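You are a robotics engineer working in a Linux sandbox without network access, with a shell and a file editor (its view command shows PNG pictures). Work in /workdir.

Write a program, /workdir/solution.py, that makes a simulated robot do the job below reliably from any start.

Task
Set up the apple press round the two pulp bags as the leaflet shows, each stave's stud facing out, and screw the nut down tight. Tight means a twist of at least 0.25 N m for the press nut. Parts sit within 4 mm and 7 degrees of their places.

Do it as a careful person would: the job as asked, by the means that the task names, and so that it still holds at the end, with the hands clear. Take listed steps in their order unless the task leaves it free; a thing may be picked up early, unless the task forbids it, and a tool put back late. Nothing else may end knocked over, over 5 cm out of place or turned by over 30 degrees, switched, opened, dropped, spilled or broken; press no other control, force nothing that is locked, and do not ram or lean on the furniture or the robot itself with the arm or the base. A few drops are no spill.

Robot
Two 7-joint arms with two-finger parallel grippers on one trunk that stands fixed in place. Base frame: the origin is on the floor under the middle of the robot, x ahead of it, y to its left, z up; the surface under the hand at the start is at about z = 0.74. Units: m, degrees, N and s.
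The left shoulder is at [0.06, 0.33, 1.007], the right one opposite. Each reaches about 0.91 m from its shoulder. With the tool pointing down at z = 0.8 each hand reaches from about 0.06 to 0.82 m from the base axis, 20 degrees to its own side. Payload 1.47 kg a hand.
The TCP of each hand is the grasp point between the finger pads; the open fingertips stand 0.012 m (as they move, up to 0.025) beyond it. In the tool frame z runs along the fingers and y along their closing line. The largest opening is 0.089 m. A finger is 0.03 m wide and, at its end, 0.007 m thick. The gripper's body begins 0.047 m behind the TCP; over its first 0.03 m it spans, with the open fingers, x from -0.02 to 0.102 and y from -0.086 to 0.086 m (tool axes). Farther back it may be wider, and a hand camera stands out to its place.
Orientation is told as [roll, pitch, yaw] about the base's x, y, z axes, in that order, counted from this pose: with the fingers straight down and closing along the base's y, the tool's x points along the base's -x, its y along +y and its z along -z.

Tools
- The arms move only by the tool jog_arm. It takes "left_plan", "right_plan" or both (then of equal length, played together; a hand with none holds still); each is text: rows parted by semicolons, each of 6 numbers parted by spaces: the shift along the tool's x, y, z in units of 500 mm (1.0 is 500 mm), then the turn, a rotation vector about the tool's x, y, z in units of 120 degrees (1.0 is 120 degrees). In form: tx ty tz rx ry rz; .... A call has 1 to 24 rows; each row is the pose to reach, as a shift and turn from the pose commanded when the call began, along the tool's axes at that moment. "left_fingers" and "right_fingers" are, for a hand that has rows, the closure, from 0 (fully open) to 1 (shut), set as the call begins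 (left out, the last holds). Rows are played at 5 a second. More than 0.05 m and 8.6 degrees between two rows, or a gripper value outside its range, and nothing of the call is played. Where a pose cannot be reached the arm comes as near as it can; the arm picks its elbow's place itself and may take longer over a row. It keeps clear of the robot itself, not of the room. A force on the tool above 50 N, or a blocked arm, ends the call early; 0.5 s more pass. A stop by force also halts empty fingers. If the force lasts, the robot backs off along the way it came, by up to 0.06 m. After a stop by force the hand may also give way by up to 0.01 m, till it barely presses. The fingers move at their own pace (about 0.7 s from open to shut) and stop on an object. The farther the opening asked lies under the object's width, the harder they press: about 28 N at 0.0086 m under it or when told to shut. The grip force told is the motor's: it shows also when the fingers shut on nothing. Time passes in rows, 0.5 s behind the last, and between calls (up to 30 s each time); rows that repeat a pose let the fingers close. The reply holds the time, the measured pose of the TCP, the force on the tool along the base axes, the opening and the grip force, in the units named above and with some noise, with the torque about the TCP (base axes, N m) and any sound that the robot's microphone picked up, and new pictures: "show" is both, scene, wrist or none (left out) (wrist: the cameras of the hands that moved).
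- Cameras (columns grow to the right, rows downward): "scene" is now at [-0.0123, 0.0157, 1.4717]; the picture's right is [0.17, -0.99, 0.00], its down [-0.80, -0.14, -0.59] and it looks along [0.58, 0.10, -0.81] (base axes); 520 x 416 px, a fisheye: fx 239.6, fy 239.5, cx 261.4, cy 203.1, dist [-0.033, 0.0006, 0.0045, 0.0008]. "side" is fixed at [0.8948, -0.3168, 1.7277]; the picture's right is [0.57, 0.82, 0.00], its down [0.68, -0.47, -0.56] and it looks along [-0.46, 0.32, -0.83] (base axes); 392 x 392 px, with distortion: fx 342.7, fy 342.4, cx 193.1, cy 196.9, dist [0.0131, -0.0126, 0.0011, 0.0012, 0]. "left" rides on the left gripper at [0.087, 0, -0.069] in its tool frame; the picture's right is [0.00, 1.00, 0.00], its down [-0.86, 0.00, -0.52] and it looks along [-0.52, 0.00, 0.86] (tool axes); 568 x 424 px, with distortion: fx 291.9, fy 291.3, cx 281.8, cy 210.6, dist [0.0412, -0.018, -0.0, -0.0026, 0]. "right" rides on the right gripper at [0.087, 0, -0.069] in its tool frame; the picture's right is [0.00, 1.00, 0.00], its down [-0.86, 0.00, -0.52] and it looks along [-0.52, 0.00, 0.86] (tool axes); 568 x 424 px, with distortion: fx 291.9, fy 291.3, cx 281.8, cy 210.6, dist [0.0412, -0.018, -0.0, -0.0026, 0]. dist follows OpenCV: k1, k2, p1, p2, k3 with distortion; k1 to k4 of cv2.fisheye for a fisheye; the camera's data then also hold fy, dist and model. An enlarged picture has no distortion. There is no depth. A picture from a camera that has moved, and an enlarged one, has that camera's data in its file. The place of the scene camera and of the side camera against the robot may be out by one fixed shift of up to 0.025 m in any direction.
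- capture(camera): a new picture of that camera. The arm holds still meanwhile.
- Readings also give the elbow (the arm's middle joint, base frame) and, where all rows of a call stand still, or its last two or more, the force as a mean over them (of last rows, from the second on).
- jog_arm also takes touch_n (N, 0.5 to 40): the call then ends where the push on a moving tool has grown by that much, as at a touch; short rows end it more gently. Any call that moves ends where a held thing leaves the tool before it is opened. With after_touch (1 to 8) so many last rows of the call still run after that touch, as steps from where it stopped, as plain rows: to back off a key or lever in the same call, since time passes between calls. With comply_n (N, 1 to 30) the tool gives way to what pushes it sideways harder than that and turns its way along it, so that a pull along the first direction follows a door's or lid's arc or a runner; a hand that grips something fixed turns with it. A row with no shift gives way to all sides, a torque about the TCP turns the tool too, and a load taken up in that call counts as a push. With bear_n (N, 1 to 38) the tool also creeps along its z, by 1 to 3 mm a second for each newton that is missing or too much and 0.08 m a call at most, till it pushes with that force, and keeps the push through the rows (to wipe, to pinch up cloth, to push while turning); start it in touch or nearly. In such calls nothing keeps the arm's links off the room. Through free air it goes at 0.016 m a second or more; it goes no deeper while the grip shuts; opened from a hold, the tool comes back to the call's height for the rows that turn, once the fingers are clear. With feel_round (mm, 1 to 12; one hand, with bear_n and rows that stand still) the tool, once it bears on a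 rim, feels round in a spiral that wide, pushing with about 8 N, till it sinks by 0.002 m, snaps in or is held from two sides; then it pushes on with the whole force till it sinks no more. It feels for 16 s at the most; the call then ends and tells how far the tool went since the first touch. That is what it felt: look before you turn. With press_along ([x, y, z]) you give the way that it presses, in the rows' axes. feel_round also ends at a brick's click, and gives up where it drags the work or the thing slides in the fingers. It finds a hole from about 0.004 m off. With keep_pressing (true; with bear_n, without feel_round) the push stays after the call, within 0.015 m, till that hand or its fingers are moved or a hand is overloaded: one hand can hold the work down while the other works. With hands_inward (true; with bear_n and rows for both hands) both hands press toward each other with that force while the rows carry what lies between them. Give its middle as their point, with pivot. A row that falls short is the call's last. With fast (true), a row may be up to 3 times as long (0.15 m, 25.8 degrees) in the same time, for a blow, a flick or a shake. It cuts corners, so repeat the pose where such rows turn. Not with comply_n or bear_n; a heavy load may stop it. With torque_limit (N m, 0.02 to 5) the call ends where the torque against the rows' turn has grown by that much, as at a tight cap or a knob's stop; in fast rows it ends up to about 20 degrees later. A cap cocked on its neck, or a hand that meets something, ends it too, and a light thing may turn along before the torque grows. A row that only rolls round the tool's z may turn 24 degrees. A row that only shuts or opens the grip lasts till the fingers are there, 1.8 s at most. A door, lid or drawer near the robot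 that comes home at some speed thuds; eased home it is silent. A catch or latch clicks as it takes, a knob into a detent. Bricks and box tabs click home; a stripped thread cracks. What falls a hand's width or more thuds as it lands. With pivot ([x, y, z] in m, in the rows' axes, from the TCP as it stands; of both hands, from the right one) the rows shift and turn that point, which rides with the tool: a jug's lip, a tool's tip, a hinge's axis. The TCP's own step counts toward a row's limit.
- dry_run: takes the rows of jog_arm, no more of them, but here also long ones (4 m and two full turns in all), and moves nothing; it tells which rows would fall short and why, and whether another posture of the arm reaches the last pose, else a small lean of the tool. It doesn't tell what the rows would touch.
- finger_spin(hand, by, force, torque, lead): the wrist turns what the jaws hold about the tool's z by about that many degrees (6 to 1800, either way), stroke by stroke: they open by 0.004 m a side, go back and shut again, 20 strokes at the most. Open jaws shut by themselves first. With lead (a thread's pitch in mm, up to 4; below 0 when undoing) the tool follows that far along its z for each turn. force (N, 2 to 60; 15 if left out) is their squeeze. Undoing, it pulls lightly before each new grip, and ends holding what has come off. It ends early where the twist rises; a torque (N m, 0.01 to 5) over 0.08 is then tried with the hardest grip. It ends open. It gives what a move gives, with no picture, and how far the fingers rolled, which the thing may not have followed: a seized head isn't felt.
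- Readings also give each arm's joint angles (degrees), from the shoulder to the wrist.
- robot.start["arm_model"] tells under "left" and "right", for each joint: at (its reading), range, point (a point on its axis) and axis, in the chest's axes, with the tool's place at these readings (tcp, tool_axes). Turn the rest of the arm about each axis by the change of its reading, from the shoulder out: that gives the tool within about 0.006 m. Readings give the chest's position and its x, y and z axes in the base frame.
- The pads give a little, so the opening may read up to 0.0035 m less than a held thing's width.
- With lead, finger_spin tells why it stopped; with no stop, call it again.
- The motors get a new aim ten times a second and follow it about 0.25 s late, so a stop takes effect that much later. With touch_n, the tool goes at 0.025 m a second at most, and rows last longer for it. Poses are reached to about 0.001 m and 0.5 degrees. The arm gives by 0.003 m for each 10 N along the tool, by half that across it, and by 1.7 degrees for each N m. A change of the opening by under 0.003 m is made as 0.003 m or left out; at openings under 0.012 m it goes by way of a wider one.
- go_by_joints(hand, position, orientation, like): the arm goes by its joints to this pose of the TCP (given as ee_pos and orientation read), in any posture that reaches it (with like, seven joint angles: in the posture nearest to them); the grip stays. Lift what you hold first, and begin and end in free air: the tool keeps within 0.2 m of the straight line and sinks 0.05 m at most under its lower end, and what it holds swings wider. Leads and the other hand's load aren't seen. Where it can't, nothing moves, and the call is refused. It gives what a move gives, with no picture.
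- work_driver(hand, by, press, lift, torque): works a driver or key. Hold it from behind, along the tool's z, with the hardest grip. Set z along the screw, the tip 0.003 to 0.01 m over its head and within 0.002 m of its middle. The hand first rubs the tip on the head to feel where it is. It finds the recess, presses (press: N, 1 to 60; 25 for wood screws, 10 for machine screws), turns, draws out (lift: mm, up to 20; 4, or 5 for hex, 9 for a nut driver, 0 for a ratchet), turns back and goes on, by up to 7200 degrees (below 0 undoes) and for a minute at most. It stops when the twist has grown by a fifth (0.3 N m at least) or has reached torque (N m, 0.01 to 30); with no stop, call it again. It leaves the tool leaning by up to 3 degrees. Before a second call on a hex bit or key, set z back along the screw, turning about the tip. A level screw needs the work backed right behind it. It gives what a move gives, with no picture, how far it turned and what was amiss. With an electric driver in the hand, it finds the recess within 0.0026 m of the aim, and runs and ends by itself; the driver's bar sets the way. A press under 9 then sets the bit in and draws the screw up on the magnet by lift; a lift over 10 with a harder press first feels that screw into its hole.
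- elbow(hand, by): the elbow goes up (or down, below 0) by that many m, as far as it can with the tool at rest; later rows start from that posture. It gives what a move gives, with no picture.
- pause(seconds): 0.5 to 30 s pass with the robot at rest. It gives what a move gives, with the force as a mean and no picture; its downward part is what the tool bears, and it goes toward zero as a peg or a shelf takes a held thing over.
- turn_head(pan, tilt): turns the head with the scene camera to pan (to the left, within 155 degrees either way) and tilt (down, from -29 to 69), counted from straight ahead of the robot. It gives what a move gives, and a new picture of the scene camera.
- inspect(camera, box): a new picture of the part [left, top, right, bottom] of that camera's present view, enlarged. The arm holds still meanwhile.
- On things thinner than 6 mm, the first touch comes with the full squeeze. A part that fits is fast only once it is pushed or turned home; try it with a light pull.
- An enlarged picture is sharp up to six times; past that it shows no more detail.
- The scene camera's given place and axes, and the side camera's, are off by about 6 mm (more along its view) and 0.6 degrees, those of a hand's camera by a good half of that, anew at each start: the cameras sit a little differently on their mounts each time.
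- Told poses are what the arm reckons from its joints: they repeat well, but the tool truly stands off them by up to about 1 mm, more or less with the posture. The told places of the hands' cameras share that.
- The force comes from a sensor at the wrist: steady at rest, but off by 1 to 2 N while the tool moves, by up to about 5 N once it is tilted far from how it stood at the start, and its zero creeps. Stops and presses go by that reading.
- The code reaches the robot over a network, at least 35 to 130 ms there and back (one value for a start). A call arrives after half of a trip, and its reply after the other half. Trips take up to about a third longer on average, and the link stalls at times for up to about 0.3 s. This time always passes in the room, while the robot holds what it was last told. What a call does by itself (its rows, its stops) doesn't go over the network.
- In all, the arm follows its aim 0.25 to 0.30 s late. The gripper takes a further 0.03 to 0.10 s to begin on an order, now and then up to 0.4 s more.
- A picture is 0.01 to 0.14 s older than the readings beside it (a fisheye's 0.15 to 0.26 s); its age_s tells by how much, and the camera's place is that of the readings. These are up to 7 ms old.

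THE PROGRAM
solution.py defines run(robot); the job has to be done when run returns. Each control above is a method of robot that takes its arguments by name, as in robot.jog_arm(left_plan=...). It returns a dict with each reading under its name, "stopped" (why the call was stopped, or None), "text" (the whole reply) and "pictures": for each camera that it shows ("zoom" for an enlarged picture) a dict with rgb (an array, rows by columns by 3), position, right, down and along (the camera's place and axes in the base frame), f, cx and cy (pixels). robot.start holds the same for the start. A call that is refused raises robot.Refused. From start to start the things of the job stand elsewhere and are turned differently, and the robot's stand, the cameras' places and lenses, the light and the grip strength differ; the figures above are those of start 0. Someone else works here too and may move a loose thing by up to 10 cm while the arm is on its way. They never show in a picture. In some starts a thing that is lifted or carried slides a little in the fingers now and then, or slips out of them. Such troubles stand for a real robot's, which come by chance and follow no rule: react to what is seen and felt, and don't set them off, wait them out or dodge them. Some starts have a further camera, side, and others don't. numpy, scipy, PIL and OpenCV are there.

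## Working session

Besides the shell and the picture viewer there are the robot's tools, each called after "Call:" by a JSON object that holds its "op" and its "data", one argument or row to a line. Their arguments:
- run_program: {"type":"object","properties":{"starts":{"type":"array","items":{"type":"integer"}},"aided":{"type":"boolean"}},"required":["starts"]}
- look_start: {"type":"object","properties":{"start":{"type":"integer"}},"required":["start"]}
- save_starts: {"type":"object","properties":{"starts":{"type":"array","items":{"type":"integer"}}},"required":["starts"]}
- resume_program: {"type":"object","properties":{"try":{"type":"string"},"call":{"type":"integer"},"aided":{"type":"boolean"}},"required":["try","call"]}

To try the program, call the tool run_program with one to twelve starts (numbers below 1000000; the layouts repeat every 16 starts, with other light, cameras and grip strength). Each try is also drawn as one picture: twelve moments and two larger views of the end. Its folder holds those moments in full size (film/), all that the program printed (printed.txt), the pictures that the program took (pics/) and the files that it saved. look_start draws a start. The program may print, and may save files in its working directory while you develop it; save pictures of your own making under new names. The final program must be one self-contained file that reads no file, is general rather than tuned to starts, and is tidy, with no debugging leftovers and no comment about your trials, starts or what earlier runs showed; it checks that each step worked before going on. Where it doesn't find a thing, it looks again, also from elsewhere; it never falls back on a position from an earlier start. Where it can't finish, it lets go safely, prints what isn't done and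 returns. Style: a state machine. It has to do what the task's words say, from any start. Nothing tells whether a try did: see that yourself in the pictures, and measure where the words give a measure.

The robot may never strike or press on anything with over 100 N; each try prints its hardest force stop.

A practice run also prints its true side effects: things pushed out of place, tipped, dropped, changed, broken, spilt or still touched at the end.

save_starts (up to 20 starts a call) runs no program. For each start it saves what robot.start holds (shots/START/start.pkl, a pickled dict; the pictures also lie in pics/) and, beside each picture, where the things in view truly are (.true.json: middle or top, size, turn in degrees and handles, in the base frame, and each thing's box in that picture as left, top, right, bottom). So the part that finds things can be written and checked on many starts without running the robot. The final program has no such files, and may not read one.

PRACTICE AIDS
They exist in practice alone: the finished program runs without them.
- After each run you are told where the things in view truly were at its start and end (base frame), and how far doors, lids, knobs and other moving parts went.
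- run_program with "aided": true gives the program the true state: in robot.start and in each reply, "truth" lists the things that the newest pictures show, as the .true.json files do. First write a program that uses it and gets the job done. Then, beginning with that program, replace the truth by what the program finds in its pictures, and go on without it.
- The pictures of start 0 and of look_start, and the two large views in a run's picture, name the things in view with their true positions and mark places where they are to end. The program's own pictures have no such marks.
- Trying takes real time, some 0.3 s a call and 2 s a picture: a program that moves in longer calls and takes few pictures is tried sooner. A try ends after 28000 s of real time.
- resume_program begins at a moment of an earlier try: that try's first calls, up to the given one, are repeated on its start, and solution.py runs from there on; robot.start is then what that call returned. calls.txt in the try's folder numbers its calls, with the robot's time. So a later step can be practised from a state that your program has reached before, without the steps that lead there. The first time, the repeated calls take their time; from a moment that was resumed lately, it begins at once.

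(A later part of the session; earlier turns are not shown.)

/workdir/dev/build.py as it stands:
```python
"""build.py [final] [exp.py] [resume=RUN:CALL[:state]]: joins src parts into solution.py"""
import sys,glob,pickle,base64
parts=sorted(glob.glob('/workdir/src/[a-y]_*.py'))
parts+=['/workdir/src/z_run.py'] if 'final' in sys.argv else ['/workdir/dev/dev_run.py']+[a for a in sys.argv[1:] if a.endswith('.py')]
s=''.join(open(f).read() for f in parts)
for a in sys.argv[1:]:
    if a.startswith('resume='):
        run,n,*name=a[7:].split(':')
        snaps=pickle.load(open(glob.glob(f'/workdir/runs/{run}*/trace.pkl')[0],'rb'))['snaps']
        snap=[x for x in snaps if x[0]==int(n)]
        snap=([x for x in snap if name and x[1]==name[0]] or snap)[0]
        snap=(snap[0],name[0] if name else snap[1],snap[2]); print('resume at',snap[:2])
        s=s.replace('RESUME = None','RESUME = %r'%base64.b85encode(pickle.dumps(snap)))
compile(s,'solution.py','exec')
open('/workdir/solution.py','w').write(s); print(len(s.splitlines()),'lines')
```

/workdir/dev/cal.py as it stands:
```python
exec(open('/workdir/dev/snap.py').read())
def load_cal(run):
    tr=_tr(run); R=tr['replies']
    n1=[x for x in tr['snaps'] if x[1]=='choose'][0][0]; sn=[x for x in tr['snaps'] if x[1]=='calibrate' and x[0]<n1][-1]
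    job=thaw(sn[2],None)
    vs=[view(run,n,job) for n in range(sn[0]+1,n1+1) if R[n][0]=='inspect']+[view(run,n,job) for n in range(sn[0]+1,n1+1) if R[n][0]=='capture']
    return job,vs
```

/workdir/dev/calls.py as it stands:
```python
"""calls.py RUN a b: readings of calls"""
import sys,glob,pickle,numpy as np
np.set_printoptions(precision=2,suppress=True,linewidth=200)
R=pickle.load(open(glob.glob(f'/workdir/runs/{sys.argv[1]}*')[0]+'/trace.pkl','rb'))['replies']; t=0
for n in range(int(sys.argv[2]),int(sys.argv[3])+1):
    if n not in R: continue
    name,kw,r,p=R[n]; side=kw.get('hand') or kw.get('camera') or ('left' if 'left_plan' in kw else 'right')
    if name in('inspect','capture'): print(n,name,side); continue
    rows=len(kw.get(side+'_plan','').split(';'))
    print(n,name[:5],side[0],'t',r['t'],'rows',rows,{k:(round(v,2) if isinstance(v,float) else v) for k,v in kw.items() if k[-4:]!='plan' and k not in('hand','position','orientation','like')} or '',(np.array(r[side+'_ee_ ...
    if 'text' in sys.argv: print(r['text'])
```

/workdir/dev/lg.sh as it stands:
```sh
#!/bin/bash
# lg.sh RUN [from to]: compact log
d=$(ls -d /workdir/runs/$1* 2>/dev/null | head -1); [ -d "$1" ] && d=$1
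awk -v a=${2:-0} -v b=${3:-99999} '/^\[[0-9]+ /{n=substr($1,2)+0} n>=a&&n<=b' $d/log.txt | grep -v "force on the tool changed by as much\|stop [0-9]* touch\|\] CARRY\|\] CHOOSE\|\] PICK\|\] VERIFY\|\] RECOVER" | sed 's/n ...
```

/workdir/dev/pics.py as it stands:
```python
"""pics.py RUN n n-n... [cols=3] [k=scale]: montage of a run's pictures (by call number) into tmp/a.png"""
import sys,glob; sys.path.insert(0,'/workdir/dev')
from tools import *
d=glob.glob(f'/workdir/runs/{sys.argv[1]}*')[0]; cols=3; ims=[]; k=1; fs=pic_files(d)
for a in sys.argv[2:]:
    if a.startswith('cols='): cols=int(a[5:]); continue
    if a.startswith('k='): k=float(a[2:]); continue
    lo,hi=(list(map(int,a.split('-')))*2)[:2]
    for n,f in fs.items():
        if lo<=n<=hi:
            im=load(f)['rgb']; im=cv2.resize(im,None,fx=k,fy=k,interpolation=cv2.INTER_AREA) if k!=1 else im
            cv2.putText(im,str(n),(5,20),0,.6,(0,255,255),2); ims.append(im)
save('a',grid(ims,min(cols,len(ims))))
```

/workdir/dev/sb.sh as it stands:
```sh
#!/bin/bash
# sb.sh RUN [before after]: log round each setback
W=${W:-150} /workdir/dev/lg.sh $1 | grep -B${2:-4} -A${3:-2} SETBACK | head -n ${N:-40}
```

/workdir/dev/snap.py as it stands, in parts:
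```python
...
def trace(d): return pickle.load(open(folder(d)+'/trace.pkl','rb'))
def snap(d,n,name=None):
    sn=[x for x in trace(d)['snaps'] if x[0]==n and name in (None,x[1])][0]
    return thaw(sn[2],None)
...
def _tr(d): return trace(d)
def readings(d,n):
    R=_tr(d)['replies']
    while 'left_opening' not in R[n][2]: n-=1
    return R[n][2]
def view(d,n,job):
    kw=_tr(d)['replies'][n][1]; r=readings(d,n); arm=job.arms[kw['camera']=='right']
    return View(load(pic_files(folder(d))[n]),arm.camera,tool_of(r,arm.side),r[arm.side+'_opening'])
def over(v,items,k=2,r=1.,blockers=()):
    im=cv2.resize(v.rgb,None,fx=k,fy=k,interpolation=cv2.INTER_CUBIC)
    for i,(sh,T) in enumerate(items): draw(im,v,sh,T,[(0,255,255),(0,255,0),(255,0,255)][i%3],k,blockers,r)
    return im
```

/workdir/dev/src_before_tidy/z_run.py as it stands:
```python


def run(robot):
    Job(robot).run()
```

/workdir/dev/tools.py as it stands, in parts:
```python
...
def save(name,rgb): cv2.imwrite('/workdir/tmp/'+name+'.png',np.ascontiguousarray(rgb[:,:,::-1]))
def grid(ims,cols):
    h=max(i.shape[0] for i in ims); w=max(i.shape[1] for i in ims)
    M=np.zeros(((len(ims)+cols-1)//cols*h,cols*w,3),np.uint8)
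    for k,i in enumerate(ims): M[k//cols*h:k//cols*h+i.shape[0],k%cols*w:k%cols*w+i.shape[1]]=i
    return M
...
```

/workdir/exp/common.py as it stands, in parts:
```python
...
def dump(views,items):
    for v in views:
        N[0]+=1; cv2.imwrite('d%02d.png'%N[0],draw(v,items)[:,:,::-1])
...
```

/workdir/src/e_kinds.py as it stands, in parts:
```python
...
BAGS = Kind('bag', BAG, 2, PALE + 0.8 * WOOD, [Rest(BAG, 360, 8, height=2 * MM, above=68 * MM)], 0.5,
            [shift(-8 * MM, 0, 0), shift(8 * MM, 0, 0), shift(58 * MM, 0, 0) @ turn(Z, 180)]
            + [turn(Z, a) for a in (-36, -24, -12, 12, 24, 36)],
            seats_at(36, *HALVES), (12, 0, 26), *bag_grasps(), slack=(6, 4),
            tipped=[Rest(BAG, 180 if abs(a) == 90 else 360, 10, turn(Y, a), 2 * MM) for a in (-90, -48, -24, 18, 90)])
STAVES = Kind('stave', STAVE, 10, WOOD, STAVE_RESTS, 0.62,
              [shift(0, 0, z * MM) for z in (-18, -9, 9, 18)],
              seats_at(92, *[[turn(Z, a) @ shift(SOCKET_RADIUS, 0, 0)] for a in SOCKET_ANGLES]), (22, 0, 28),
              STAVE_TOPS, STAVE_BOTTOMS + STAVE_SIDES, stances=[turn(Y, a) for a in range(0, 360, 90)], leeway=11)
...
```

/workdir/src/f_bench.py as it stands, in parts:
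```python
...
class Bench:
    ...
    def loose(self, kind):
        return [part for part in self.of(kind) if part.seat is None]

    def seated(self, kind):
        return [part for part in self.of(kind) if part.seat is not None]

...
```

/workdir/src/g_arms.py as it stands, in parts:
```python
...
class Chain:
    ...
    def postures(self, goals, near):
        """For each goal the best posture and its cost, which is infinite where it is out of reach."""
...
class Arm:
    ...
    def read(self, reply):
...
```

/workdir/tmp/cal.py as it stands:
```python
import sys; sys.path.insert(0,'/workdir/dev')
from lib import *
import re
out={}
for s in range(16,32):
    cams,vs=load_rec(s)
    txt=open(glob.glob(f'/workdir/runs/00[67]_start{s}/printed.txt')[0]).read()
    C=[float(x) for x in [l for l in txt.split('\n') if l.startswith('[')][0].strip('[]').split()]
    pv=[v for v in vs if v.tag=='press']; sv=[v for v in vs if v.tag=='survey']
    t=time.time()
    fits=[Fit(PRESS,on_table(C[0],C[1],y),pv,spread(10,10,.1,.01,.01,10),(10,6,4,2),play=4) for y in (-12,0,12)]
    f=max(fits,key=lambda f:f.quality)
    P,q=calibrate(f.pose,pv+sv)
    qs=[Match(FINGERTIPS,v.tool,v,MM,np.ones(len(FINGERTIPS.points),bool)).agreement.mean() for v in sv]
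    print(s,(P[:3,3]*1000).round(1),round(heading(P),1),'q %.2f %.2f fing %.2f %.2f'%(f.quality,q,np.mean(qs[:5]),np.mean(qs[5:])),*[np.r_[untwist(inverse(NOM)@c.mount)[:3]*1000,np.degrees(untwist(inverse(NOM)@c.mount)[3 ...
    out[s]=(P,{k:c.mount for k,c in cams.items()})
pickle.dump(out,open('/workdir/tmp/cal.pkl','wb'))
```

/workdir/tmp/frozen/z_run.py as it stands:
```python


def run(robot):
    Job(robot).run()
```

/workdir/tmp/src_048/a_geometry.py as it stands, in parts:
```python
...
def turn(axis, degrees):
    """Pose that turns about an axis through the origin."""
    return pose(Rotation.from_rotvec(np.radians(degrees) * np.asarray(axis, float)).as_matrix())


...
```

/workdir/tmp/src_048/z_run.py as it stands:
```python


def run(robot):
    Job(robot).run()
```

```bash
cd /workdir && cat > exp/stop_bags.py <<'E'

STOP_AFTER = lambda job, name: len(job.bench.seated(BAGS)) == 2 and name == 'choose'
_thaw = thaw
def thaw(data, robot):
    job = _thaw(data, robot); job.bench.dropped = turn(Z, 91); return job
E
python3 dev/build.py exp/stop_bags.py resume=048_start401:52:survey
```

```text
resume at (52, 'survey')
2673 lines
```

Call:
{"op": "resume_program", "data": {
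  "try": "048_start401",
  "call": 52
}}

```text
start 401: the program ran to its end; ended at 211 s after 50 calls; force stops 0; side effects: none; picture: runs/049_start401/film.png
truly, at the start (base frame, m): pulp bag middle [0.412, 0.179, 0.784], turned 91.0 degrees; half plate middle [0.463, 0.322, 0.761], turned 53.0 degrees; pulp bag middle [0.413, 0.097, 0.784], turned -89.0 degrees; half plate middle [0.343, -0.463, 0.761], turned 67.0 degrees; stave middle [0.651, 0.045, 0.746], turned 136.0 degrees; stave middle [0.321, 0.063, 0.752], turned -47.0 degrees; stave middle [0.671, 0.148, 0.746], turned -69.0 degrees; stave middle [0.402, 0.034, 0.746], turned 88.0 degrees; stave middle [0.631, 0.307, 0.748], turned 39.0 degrees; stave middle [0.457, -0.481, 0.746], turned 123.0 degrees; stave middle [0.68, -0.289, 0.746], turned -162.0 degrees; stave middle [0.657, -0.462, 0.746], turned -155.0 degrees; stave middle [0.674, -0.382, 0.796], turned 135.0 degrees; stave middle [0.599, -0.524, 0.746], turned 99.0 degrees; press hoop middle [0.435, -0.335, 0.748], turned 0.0 degrees; bridge block middle [0.325, -0.027, 0.752], turned 95.0 degrees
truly, at the end (base frame, m): pulp bag middle [0.535, -0.069, 0.816], turned 89.0 degrees; half plate middle [0.463, 0.322, 0.761], turned 53.0 degrees; pulp bag middle [0.533, -0.13, 0.816], turned -90.0 degrees; half plate middle [0.343, -0.463, 0.761], turned 67.0 degrees; stave middle [0.651, 0.045, 0.746], turned 136.0 degrees; stave middle [0.321, 0.063, 0.752], turned -47.0 degrees; stave middle [0.671, 0.148, 0.746], turned -69.0 degrees; stave middle [0.402, 0.034, 0.746], turned 88.0 degrees; stave middle [0.631, 0.307, 0.748], turned 39.0 degrees; stave middle [0.457, -0.481, 0.746], turned 123.0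 degrees; stave middle [0.68, -0.289, 0.746], turned -162.0 degrees; stave middle [0.657, -0.462, 0.746], turned -155.0 degrees; stave middle [0.674, -0.382, 0.796], turned 135.0 degrees; stave middle [0.599, -0.524, 0.746], turned 99.0 degrees; press hoop middle [0.435, -0.335, 0.748], turned 0.0 degrees; bridge block middle [0.325, -0.027, 0.752], turned 95.0 degrees
```

```bash
cd /workdir && W=170 bash dev/lg.sh 049_start401; python3 dev/pics.py 049_start401 72-100 cols=4 2>&1 | tail -2; (cat tmp/surveys.txt | OMP_NUM_THREADS=1 nice xargs -P 2 -n 6 python3 dev/bench.py > tmp/benchall_new2.out 2>&1 &)
```

```text
[52 t=104,1] SURVEY 
 refit nut False q 0.647 c 0.535 n 200.0 [0.9 -0.6 -0.3 0. 0. -1.9]
 found press:1 leafl:1 rack:2 bag:2 tray:1 bridg:1 hoop:1 washe:1 nut:1 half :2 stave:10 
[59 t=112,8] LOOK Pick l bag at [413 95 783] tip [30 -28 80] z [0.17 0. -0.98] o0.05 way 2
 refit bag True q 0.68 c 0.947 n 53.0 [0.2 1.7 0.7 -0. -0. 0.5]
 ease [-0. 0.1 -0.3 -0.3 -0.2 0.2] [-0.1 -0.4 -0.3]
 grip 37.5 [-0.1 -0.4 0. ] [-0.1 0.4 -0.1]
[65 t=129,8] LINE_UP Placing l bag at [415 95 904] tip [507 -131 856] z [0.17 -0.01 -0.99] o0.048 seat 1
 load bag q 0.631 n 53.0 [0.3 -1.6 -0.4 -1.1 0.9 0.6]
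 press press base q 0.931 n 449.0 [0.1 0.1 0.2 0. 0. -0.1]
[69 t=136,9] SEAT 
 feel True [1.3 0.4 -7.3 0.2 0. 0.3] [-0.2 -0.2 -2. 0.03 -0.06 0. ]
 seated bag True q 0.699 n 53.0 [0.8 -0.1 1.6 -0.3 0.3 0.6]
[75 t=146,20] LOOK Pick l bag at [388 243 766] tip [23 -23 40] z [-0.03 -0.3 -0.95] o0.092 way 3
 refit bag True q 0.702 c 0.956 n 82.0 [-0.2 -0.4 0.2 0. -0. 0.1]
 ease [-1.1 -0.9 0.4 0.1 -0. 0.1] [-0.6 0. -0.3]
 grip 80.0 [1.5 -1.2 2.4] [0. 0.3 0. ]
[82 t=171,22] HAND_OVER HandOver l bag at [388 244 886] tip [412 -295 954] z [0.45 -0.79 -0.42]
 load bag q 0.539 n 84.0 [0.9 -0.2 -1.2 -0.7 0.1 0.5]
 ease [-0.3 0.9 -0.2 0. 0.2 -0.1] [0.1 0. -0.1]
 grip 37.3 [-2.1 2.7 1.7] [1.5 -3. -4.6]
[91 t=190,23] LINE_UP Placing r bag at [437 -292 948] tip [506 -72 857] z [0.17 0. -0.99] o0.044 seat 0
 load bag q 0.595 n 101.0 [-0.1 -1.9 -2. -1.6 -0.3 0.1]
 press press base q 0.904 n 393.0 [-0.3 -0. -0.2 0. -0. 0.2]
[97 t=203,25] SEAT 
 feel True [-1.9 0.4 -7.4 -0.2 0. -0.1] [-0.4 0.2 -1.6 -0.08 0. -0.04]
 seated bag True q 0.672 n 99.0 [0.7 1.2 -0.7 1.5 0.5 -0.5]
END 102 211.0 24.705
```

View /workdir/runs/049_start401/film.png

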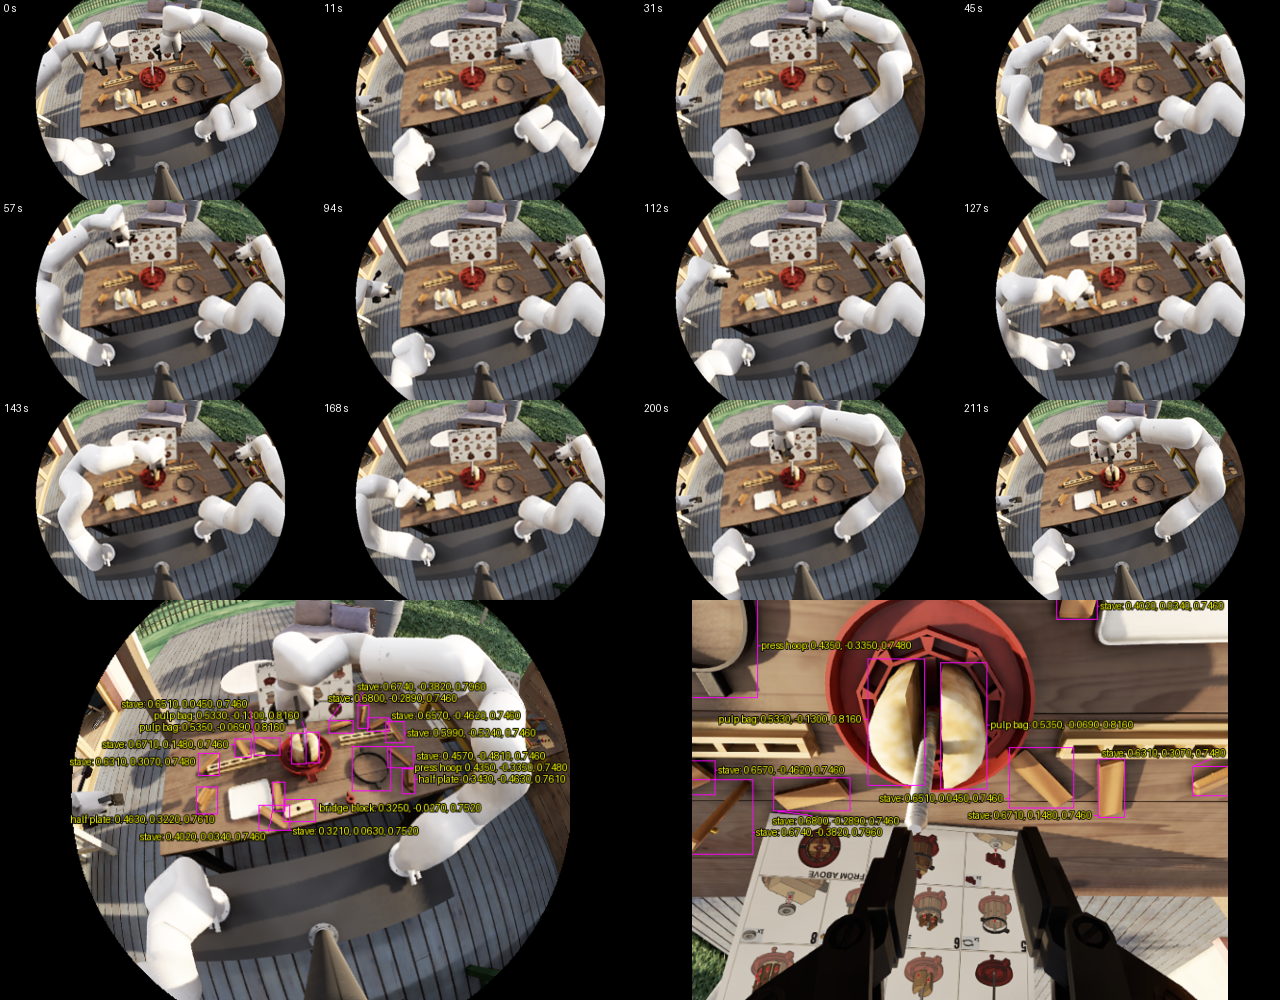

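```bash
cd /workdir && for r in 048_start316 048_start492 048_start470; do echo == $r; N=46 W=165 bash dev/sb.sh $r 2 0; done
```

```text
== 048_start316
 seated stave True q 0.879 n 108.0 [0.9 -0. -0.1 0.9 0.1 0.5]
[310 t=647,154] LOOK Pick r stave at [300 310 749] tip [-24 0 -22] z [0.44 -0.2 -0.87] o0.039 way 2
 SETBACK the right arm has no clear way
--
[324 t=674,159] LOOK Pick r stave at [300 310 749] tip [-24 0 -12] z [0.41 -0.19 -0.89] o0.039 way 2
 REFUSED go_by_joints it found no way there; nothing moved
 SETBACK the right arm has no clear way
--
 ease [0.4 0.3 -0.1 -0.1 0. 0.2] [0.4 0.2 -0.1]
 grip 38.5 [0.3 0.3 -0.3] [-0.2 -0.3 0.9]
 SETBACK the right hand missed the stave
--
 refit stave True q 0.903 c 0.996 n 127.0 [-0.3 0.4 -1. 0.1 0.1 -0.1]
 ease [20. 32.4 -113.4 0.1 -0.1 0. ] [0.5 0.3 -0.6]
 SETBACK the right arm fell short
--
 stop 422 stopped in row 1 (right hand): the held thing left the tool; the commanded pose is now the measured one
 grip 39.2 [0.1 0.7 3.1] [-0.1 -0.3 0.5]
 SETBACK the right hand missed the stave
== 048_start492
 seated stave True q 0.81 n 108.0 [0.6 0.6 0.6 0.7 0. 0.2]
[314 t=671,152] LOOK Pick r stave at [300 310 750] tip [-24 0 22] z [0.45 -0.21 -0.87] o0.039 way 2
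 SETBACK the right arm has no clear way
--
 ease [-0.1 -0.3 0.2 0.4 0.1 0.2] [-0.1 0.6 -0.3]
 grip 38.9 [-0.2 0.6 -0.2] [0.5 -0.4 0.3]
 SETBACK the right hand missed the stave
--
 ease [0.2 -0.4 0.3 0. -0.1 -0. ] [0.6 -0.6 -0.4]
 grip 36.8 [0.7 -0.7 -0.5] [0.3 0.6 0. ]
 SETBACK the left hand missed the stave
--
[405 t=838,190] LOOK Pick r stave at [303 314 750] tip [-26 0 -11] z [0.54 0.01 -0.84] o0.039 way 2
 REFUSED go_by_joints it found no way there; nothing moved
 SETBACK the right arm has no clear way
--
 refit stave True q 0.82 c 0.996 n 131.0 [-0.4 0. -0.3 0.1 -0.1 0.1]
 ease [9.8 11.8 -70.1 0.2 -0.1 -0.2] [0.3 0.6 0.3]
 SETBACK the right arm fell short
--
 refit stave True q 0.829 c 0.996 n 127.0 [-0.5 0.1 -0.1 0. -0. 0.1]
 ease [16.5 19.4 -99.7 0.3 -0.1 0.2] [0.3 0.6 0.4]
 SETBACK the right arm fell short
--
[492 t=1017,224] LOOK Pick r stave at [303 314 750] tip [-26 0 19] z [0.53 0.01 -0.85] o0.039 way 2
 REFUSED go_by_joints it found no way there; nothing moved
 SETBACK the right arm has no clear way
--
 ease [-0. 0.5 0.4 -0. 0. -0.2] [0.7 -0.5 -0.2]
 grip 38.3 [0.8 -0.4 -0.3] [0.3 0.5 0.2]
 SETBACK the left hand missed the stave
--
 stop 724 stopped in row 8 (left hand): the held thing left the tool; the commanded pose is now the measured one
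 SOUND 724 ['heard: thud']
 SETBACK the nut left the left hand
== 048_start470
[348 t=742,185] LINE_UP Placing r stave at [437 -89 950] tip [567 47 893] z [0.29 0.21 -0.93] o0.02 seat 8
 stop 350 stopped (left hand): the arm was blocked (arm near the other arm); the commanded pose is now the measured one
 SETBACK the left arm was stopped (stopped (left hand): the arm was blocked (arm near the other arm); the commanded pose is now the measured one)
--
 load stave q 0.736 n 122.0 [0.3 -5.4 -0. -9. 0.2 -0.3]
 stud False flip 180 [nan nan 0.07 0.07]
 SETBACK the stud was not on the side that was looked at
```

```bash
cd /workdir && W=175 bash dev/lg.sh 048_start316 310 470 | grep -v "found press\|SURVEY" | head -90
```

```text
[310 t=647,154] LOOK Pick r stave at [300 310 749] tip [-24 0 -22] z [0.44 -0.2 -0.87] o0.039 way 2
 SETBACK the right arm has no clear way
 REFUSED go_by_joints it found no way there; nothing moved
 REFUSED go_by_joints it found no way there; nothing moved
 REFUSED go_by_joints it found no way there; nothing moved
 REFUSED go_by_joints it found no way there; nothing moved
 REFUSED go_by_joints it found no way there; nothing moved
 refit stave False q 0.719 c 0.998 n 407.0 [0.5 -0.4 0.2 0.1 0. 2.2]
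[324 t=674,159] LOOK Pick r stave at [300 310 749] tip [-24 0 -12] z [0.41 -0.19 -0.89] o0.039 way 2
 REFUSED go_by_joints it found no way there; nothing moved
 SETBACK the right arm has no clear way
 REFUSED go_by_joints it found no way there; nothing moved
 REFUSED go_by_joints it found no way there; nothing moved
 REFUSED go_by_joints it found no way there; nothing moved
 REFUSED go_by_joints it found no way there; nothing moved
 REFUSED go_by_joints it found no way there; nothing moved
 refit stave False q 0.706 c 0.998 n 318.0 [2.7 1. -0.9 -0.1 0.4 30.1]
[342 t=712,169] LOOK Pick r stave at [299 310 746] tip [-26 0 26] z [0.15 0.44 -0.88] o0.039 way 2
 stud False flip 0 [nan nan 0.11 0.11]
 refit stave True q 0.696 c 0.995 n 79.0 [-0.7 -0.2 0.1 0.3 0. 0. ]
 ease [0.4 0.3 -0.1 -0.1 0. 0.2] [0.4 0.2 -0.1]
 grip 38.5 [0.3 0.3 -0.3] [-0.2 -0.3 0.9]
 SETBACK the right hand missed the stave
 feel False [-0.3 -0.6 -0.5 0. 0. 0. ] [0.4 0.3 -0.3 -0.02 0.04 0.03]
 feel False [0.1 -0. 0.8 0. 0. 0. ] [0.2 0.4 -0.4 -0.03 0.01 0.02]
 refit stave False q 0.725 c 0.998 n 657.0 [-3. 2.1 -3.8 -1.2 0.8 34.6]
[395 t=806,192] LOOK Pick r stave at [304 312 750] tip [-24 -6 -10] z [0.36 0.11 -0.93] o0.039 way 3
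 REFUSED go_by_joints it found no way there; nothing moved
 stud False flip 0 [nan nan 0.12 0.11]
 refit stave True q 0.903 c 0.996 n 127.0 [-0.3 0.4 -1. 0.1 0.1 -0.1]
 ease [20. 32.4 -113.4 0.1 -0.1 0. ] [0.5 0.3 -0.6]
 SETBACK the right arm fell short
 REFUSED go_by_joints it found no way there; nothing moved
 REFUSED go_by_joints it found no way there; nothing moved
 REFUSED go_by_joints it found no way there; nothing moved
 REFUSED go_by_joints it found no way there; nothing moved
 REFUSED go_by_joints it found no way there; nothing moved
[415 t=858,196] LOOK Pick r stave at [303 312 750] tip [-23 6 14] z [0.25 -0.12 -0.96] o0.039 way 2
 stud False flip 0 [nan nan 0.1 0.11]
 refit stave True q 0.865 c 0.996 n 132.0 [-0.1 -0.3 0.9 0.2 -0.1 0.2]
 ease [0.1 0.1 -0.1 -0.2 0.3 -0.1] [0.4 0.3 -0.4]
 stop 422 stopped in row 1 (right hand): the held thing left the tool; the commanded pose is now the measured one
 grip 39.2 [0.1 0.7 3.1] [-0.1 -0.3 0.5]
 SETBACK the right hand missed the stave
 REFUSED go_by_joints it found no way there; nothing moved
 REFUSED go_by_joints it found no way there; nothing moved
 REFUSED go_by_joints it found no way there; nothing moved
 REFUSED go_by_joints it found no way there; nothing moved
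 REFUSED go_by_joints it found no way there; nothing moved
 refit stave False q 0.137 c 0.043 n 361.0 [-1.2 0.3 0.6 3.1 -5.8 -1.3]
[439 t=902,199] LOOK Pick l stave at [271 332 747] tip [-22 0 -10] z [-0.21 -0.23 -0.95] o0.039 way 2
 stud False flip 0 [nan nan 0.11 0.15]
 refit stave True q 0.872 c 0.996 n 101.0 [-0.5 -0.5 0.1 0. 0.1 0. ]
 ease [-0.1 -0.1 -0.6 0.1 0.1 -0.2] [-0.3 0. 0.7]
 grip 30.1 [-0.4 0. 0.6] [0.3 0.3 -0.5]
[447 t=917,208] HAND_OVER HandOver l stave at [364 332 867] tip [373 -170 958] z [0.48 -0.73 -0.49]
 load stave q 0.823 n 107.0 [0.9 1.6 0.2 -0.5 0.1 1.2]
 stud True flip 0 [0.75 0.01 nan 0.03]
 ease [-0.3 -0.5 0.4 0.2 -0. 0.1] [0.2 0.5 -0.4]
 grip 10.1 [0.5 -0.9 -0.3] [-0.2 1.3 0.9]
[456 t=943,211] LINE_UP Placing r stave at [387 -191 947] tip [545 -15 893] z [-0.11 -0.34 -0.93] o0.02 seat 9
 load stave q 0.875 n 103.0 [-0. 0.9 1. -0.1 -0.1 -0. ]
 press press base q 0.861 n 147.0 [-0.1 1. -0. -0. 0. 0.1]
[463 t=958,212] SEAT 
 feel True [-2.6 -0.4 -7.6 0.1 -0.1 -0.2] [-0.5 0.7 0. -0.03 0.09 -0.05]
 seated stave True q 0.817 n 80.0 [0.8 0.1 0.1 0.6 0. -0. ]
[469 t=967,212] TRUE_UP 
```

```bash
cd /workdir && python3 - <<'E'
exec(open('/workdir/dev/snap.py').read())
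run='048_start316'; tr=_tr(run); R=tr['replies']
for k,v in R.items():
    if isinstance(k,tuple) and 305<k[1]<440:
        for name,e,kw in v[:2]: print(k[1],kw['hand'],np.round(kw['position'],3),np.round(kw['orientation']),np.round(kw['like']),e[:60], 'other',np.round(readings(run,k[1])[('left' if kw['hand']=='right' else 'right')+'_ee_pos'],2))
for n in range(305,440):
    t=R[n][2].get('text','')
    for l in t.splitlines():
        if 'short' in l or 'would' in l: print(n,l[:200])
ns=[n for n in range(310,445) if R[n][0]=='inspect' and any(s[1]=='look' and s[0]<n<s[0]+12 for s in tr['snaps'])]
print(ns)
ims=[]
for n in ns:
    sn=[s for s in tr['snaps'] if s[0]>=n][0]; job=thaw(sn[2],None)
    v=view(run,n,job); st=[p for p in job.bench.loose(STAVES)]
    ims.append(over(v,[p.body for p in st],1,1.))
save('a',grid(ims,3))
E
```

```text
314 left [0.18 0.33 1.  ] [   5.   40. -178.] [-145. -102.  -11.  165.   22.  149. -124.] it found no way there; nothing moved other [ 0.32 -0.51  1.07]
315 left [0.19 0.35 1.  ] [ -5.  40. 148.] [ -91.  -94.  -10.  169.   30.  119. -107.] it found no way there; nothing moved other [ 0.32 -0.51  1.07]
316 left [0.21 0.37 1.  ] [-13.  36. 114.] [ -57.  -76.  -13.  165.   25.   99. -119.] it found no way there; nothing moved other [ 0.32 -0.51  1.07]
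317 left [0.19 0.3  1.  ] [  13.   36. -145.] [  99. -100.    9.  169.  -32.  122.  113.] it found no way there; nothing moved other [ 0.32 -0.51  1.07]
318 left [0.21 0.28 1.01] [  17.   29. -113.] [ 51. -83.  12. 165. -21.  96. 113.] it found no way there; nothing moved other [ 0.32 -0.51  1.07]
326 right [0.28 0.3  0.89] [-27.  -0.  65.] [  77.   54.    5.   52.  -30.   84. -159.] it found no way there; nothing moved other [0.32 0.66 1.07]
330 left [0.15 0.31 1.  ] [ -1.  47. 180.] [-149.  -93.  -26.  165.    6.  147. -134.] it found no way there; nothing moved other [ 0.32 -0.51  1.07]
331 left [0.16 0.33 1.  ] [-15.  44. 143.] [-125.  -91.  -18.  167.   19.  137. -140.] it found no way there; nothing moved other [ 0.32 -0.51  1.07]
332 left [0.16 0.28 1.  ] [  14.   44. -144.] [110. -83.  16. 168. -24. 122. 131.] it found no way there; nothing moved other [ 0.32 -0.51  1.07]
334 left [0.17 0.27 1.  ] [  23.   36. -110.] [ 79. -73.  16. 164. -23. 107. 140.] it found no way there; nothing moved other [ 0.32 -0.51  1.07]
335 left [0.17 0.35 1.01] [-23.  34. 110.] [ -81.  -88.  -16.  167.   24.  116. -134.] it found no way there; nothing moved other [ 0.32 -0.51  1.07]
398 right [0.28 0.3  0.89] [  18.   14. -110.] [ 76.  35.  -1.  85. -24.  51.  22.] it found no way there; nothing moved other [0.32 0.66 1.07]
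404 left [0.17 0.33 1.  ] [   6.   44. -177.] [-145.  -95.  -13.  166.   18.  146. -127.] it found no way there; nothing moved other [ 0.32 -0.51  1.07]
405 left [0.18 0.36 1.  ] [ -7.  44. 147.] [ -99.  -90.  -15.  169.   27.  122. -117.] it found no way there; nothing moved other [ 0.32 -0.51  1.07]
406 left [0.18 0.31 1.  ] [  16.   38. -143.] [120. -97.  12. 168. -28. 133. 132.] it found no way there; nothing moved other [ 0.32 -0.51  1.07]
407 left [0.19 0.37 1.  ] [-17.  38. 113.] [ -69.  -75.  -14.  165.   25.  105. -129.] it found no way there; nothing moved other [ 0.32 -0.51  1.07]
408 left [0.19 0.29 1.01] [  21.   29. -111.] [ 62. -88.  14. 166. -22. 103. 121.] it found no way there; nothing moved other [ 0.32 -0.51  1.07]
428 left [0.16 0.29 1.  ] [ -5.  45. 178.] [130. -92.  15. 169. -25. 132. 113.] it found no way there; nothing moved other [ 0.32 -0.51  1.07]
429 left [0.17 0.27 1.  ] [   8.   45. -146.] [ 98. -79.  15. 168. -26. 114. 122.] it found no way there; nothing moved other [ 0.32 -0.51  1.07]
430 left [0.17 0.32 1.  ] [-17.  40. 143.] [-136.  -97.  -14.  165.   18.  146. -149.] it found no way there; nothing moved other [ 0.32 -0.51  1.07]
431 left [0.18 0.25 1.  ] [  19.   38. -112.] [ 72. -65.  15. 162. -24. 102. 137.] it found no way there; nothing moved other [ 0.32 -0.51  1.07]
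432 left [0.18 0.34 1.01] [-22.  30. 110.] [ -77.  -95.  -11.  167.   28.  117. -128.] it found no way there; nothing moved other [ 0.32 -0.51  1.07]
315 left hand out of reach, approached as far as the arm can: row 11 (row 11: the arm would meet the robot's body; short by 0.01 m and 0.0 degrees)
316 left hand out of reach, approached as far as the arm can: row 1 (row 1: the arm would meet the robot's body; short by 0.009 m and 3.0 degrees)
317 left hand out of reach, approached as far as the arm can: row 7 (row 7: the arm would meet the robot's body; short by 0.003 m and 2.0 degrees)
318 left hand out of reach, approached as far as the arm can: row 3 (row 3: the arm would meet the robot's body; short by 0.005 m and 3.0 degrees)
327 right hand out of reach, approached as far as the arm can: row 17 (row 17: the arm would meet the other arm; short by 0.012 m and 2.0 degrees)
331 left hand out of reach, approached as far as the arm can: row 11 (row 11: the arm would meet the robot's body; short by 0.03 m and 2.0 degrees)
332 left hand out of reach, approached as far as the arm can: row 1 (row 1: the arm would meet the robot's body; short by 0.015 m and 3.0 degrees)
333 left hand out of reach, approached as far as the arm can: row 3 (row 3: the arm would meet the robot's body; short by 0.015 m and 6.0 degrees)
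335 left hand out of reach, approached as far as the arm can: row 1 (row 1: the arm would meet the robot's body; short by 0.005 m and 3.0 degrees)
336 left hand out of reach, approached as far as the arm can: row 1 (row 1: the arm would meet the robot's body; short by 0.006 m and 3.0 degrees)
399 right hand out of reach, approached as far as the arm can: row 18 (row 18: the arm would meet the other arm; short by 0.003 m and 0.0 degrees)
401 right hand out of reach, approached as far as the arm can: row 1 (row 1: the arm would meet the other arm; short by 0.013 m and 0.0 degrees)
405 left hand out of reach, approached as far as the arm can: row 10 (row 10: the arm would meet the robot's body; short by 0.01 m and 0.0 degrees)
406 left hand out of reach, approached as far as the arm can: row 2 (row 2: the arm would meet the robot's body; short by 0.017 m and 4.0 degrees)
407 left hand out of reach, approached as far as the arm can: row 1 (row 1: the arm would meet the robot's body; short by 0.007 m and 3.0 degrees)
408 left hand out of reach, approached as far as the arm can: row 1 (row 1: the arm would meet the robot's body; short by 0.005 m and 3.0 degrees)
409 left hand out of reach, approached as far as the arm can: row 1 (row 1: the arm would meet the robot's body; short by 0.005 m and 3.0 degrees)
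429 left hand out of reach, approached as far as the arm can: row 3 (row 3: the arm would meet the robot's body; short by 0.006 m and 2.0 degrees)
430 left hand out of reach, approached as far as the arm can: row 2 (row 2: the arm would meet the robot's body; short by 0.004 m and 3.0 degrees)
431 left hand out of reach, approached as far as the arm can: row 1 (row 1: the arm would meet the robot's body; short by 0.008 m and 3.0 degrees)
432 left hand out of reach, approached as far as the arm can: row 2 (row 2: the arm would meet the robot's body; short by 0.008 m and 9.0 degrees)
433 left hand out of reach, approached as far as the arm can: row 9 (row 9: the arm would meet the robot's body; short by 0.004 m and 3.0 degrees)
[346, 400, 419, 442]
```

View /workdir/tmp/a.png

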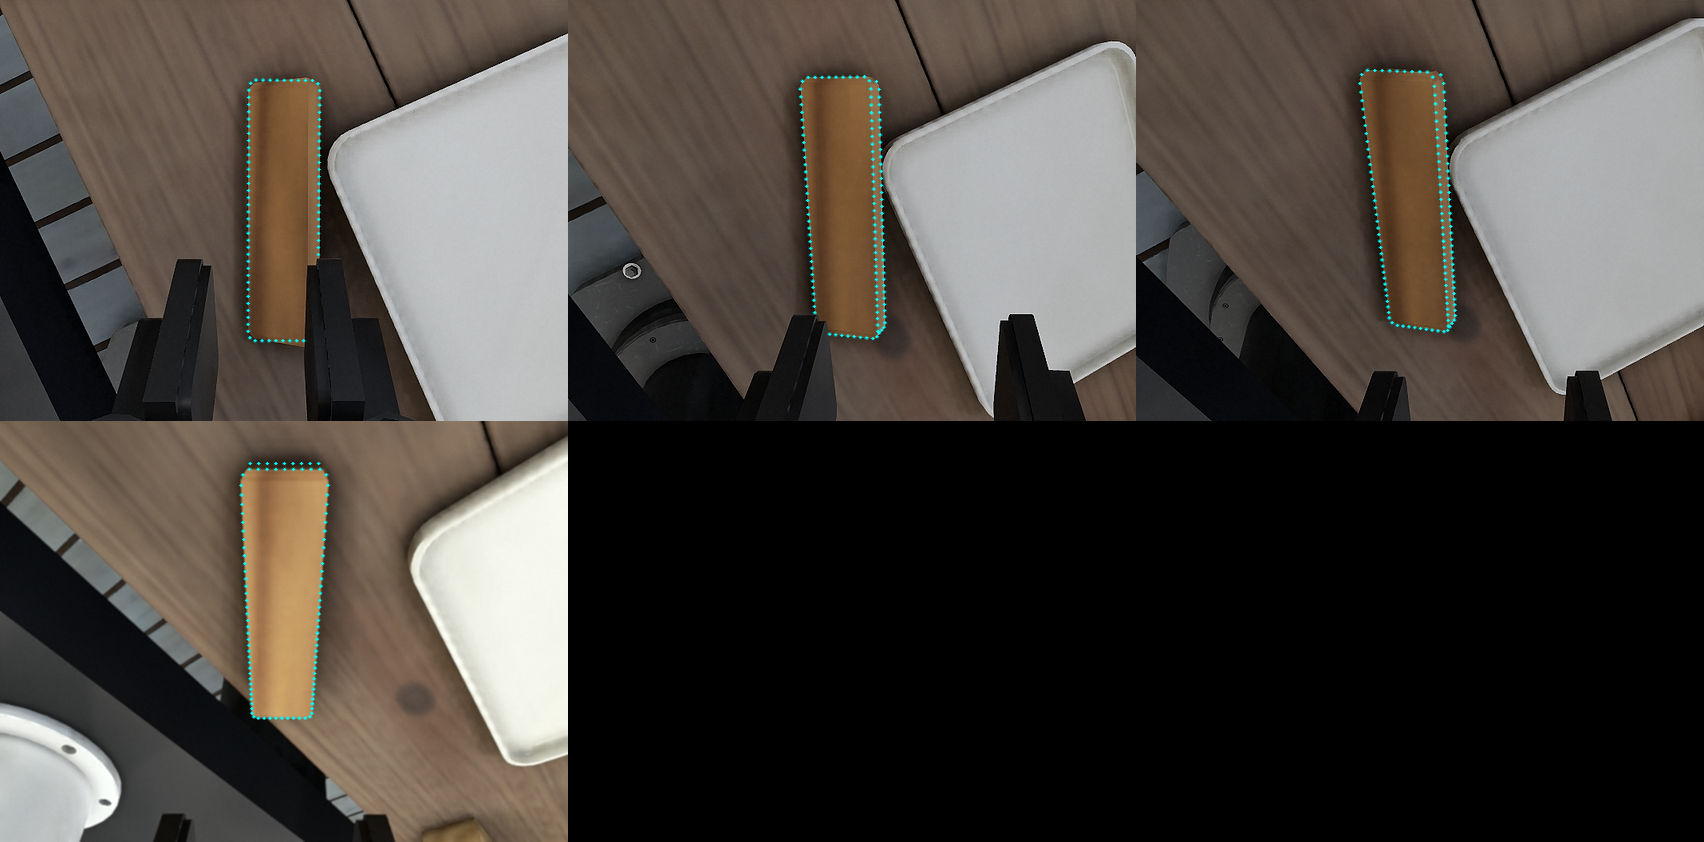

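```bash
cd /workdir && python3 dev/calls.py 048_start316 346 351 | cut -c1-200; python3 dev/calls.py 048_start316 419 424 | cut -c1-220; cat > tmp/t19.py <<'E'
exec(open('/workdir/dev/snap.py').read())
ok=[];bad=[]
for d in sorted(glob.glob('/workdir/runs/0[34][0-9]_start*')):
    if not os.path.exists(d+'/trace.pkl'): continue
    run=os.path.basename(d)
    R=trace(run)['replies']
    for k,v in R.items():
        if isinstance(k,tuple):
            for name,e,kw in v:
                if name=='go_by_joints': bad.append((run,k[1],kw['hand'],'refused',np.array(kw['like']),np.array(kw['position']),None))
        elif 'left_joint angles' in v[2]:
            r=v[2]; t=r.get('text','')
            side=v[1].get('hand') or ('left' if 'left_plan' in v[1] else 'right'); o='left' if side=='right' else 'right'
            why=[w for w in("robot's body",'other arm','would meet') if w in t]
            (bad if why else ok).append((run,k,side,why[0] if why else '',np.array(r[side+'_joint angles']),np.array(r[side+'_ee_pos']),np.array(r[o+'_joint angles'])))
pickle.dump((ok,bad),open('/workdir/tmp/postures.pkl','wb'))
print(len(ok),len(bad),collections.Counter(b[3] for b in bad))
e=np.array([x[4][3] for x in ok]); print('ok elbow',[(a,(e>a).sum()) for a in(140,145,150,155,158,160,162,165)])
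print('body',sorted(round(b[4][3]) for b in bad if 'body' in b[3]))
print('refused',sorted(round(b[4][3]) for b in bad if 'ref' in b[3]))
for b in bad:
    if 'other' in b[3]: print(b[0][-3:],b[1],b[2][0],b[4].round(),b[5].round(2),b[6].round())
E
python3 tmp/t19.py
```

```text
346 inspect right
347 jog_a r t 730.5 rows 7 {'right_fingers': 0.56} [289.2 286.  800.6] [  -3.8   27.7 -116.7] F [0.1 0.3 0. ] M [-0.04  0.    0.02] w 0.0388 
348 jog_a r t 732.3 rows 5 {'touch_n': 6} [289.1 285.7 776. ] [  -3.7   27.7 -117.2] F [ 0.4  0.2 -0.1] M [-0.02  0.04  0.03] w 0.0388 
349 jog_a r t 733.4 rows 1 {'right_fingers': 1.0} [286.4 289.8 785.5] [  -4.2   28.3 -117.3] F [-2.4  1.4 10.2] M [-0.05  0.16  0.  ] w 0.0123 
350 jog_a r t 735.2 rows 1 {'right_fingers': 0.56} [285.9 289.6 785.7] [  -4.3   28.3 -117.3] F [ 0.3  0.3 -0.3] M [-0.03  0.01  0.01] w 0.0385 
351 pause r t 736.3 rows 1 {'seconds': 0.5} [285.9 289.7 785.9] [  -4.3   28.3 -117.3] F [ 0.2  0.4 -0.4] M [-0.03  0.01  0.02] w 0.0385 
419 inspect right
420 jog_a r t 871.4 rows 7 {'right_fingers': 0.56} [288.9 302.6 799.5] [  16.5   -0.5 -114.1] F [ 0.5  0.4 -0.3] M [-0.09  0.03 -0.03] w 0.0385 
421 jog_a r t 872.9 rows 5 {'touch_n': 6} [289.7 302.1 775.1] [  16.3   -0.1 -114.1] F [ 0.4  0.3 -0.4] M [-0.08  0.02 -0.02] w 0.0385 
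422 jog_a r t 874.5 rows 1 {'right_fingers': 1.0} [289.9 302.2 777.2] [  15.9   -0.1 -114.1] F [0.5 0.6 0.5] M [-0.08 -0.01 -0.03] w 0.0 stopped in row 1 (right hand): the held thing left the tool;
423 jog_a r t 875.6 rows 1 {'right_fingers': 0.57} [289.7 303.  779.4] [  15.7    0.1 -114.1] F [0.1 0.7 3.1] M [-0.03  0.03 -0.03] w 0.0392 
424 pause r t 876.7 rows 1 {'seconds': 0.5} [289.7 302.9 779.1] [  15.7    0.1 -114.1] F [0.2 0.7 3.1] M [-0.02  0.04 -0.03] w 0.0392 Traceback (most recent call last):
  File "/workdir/tmp/t19.py", line 9, in <module>
    for name,e,kw in v:
        ^^^^^^^^^
ValueError: not enough values to unpack (expected 3, got 2)
```

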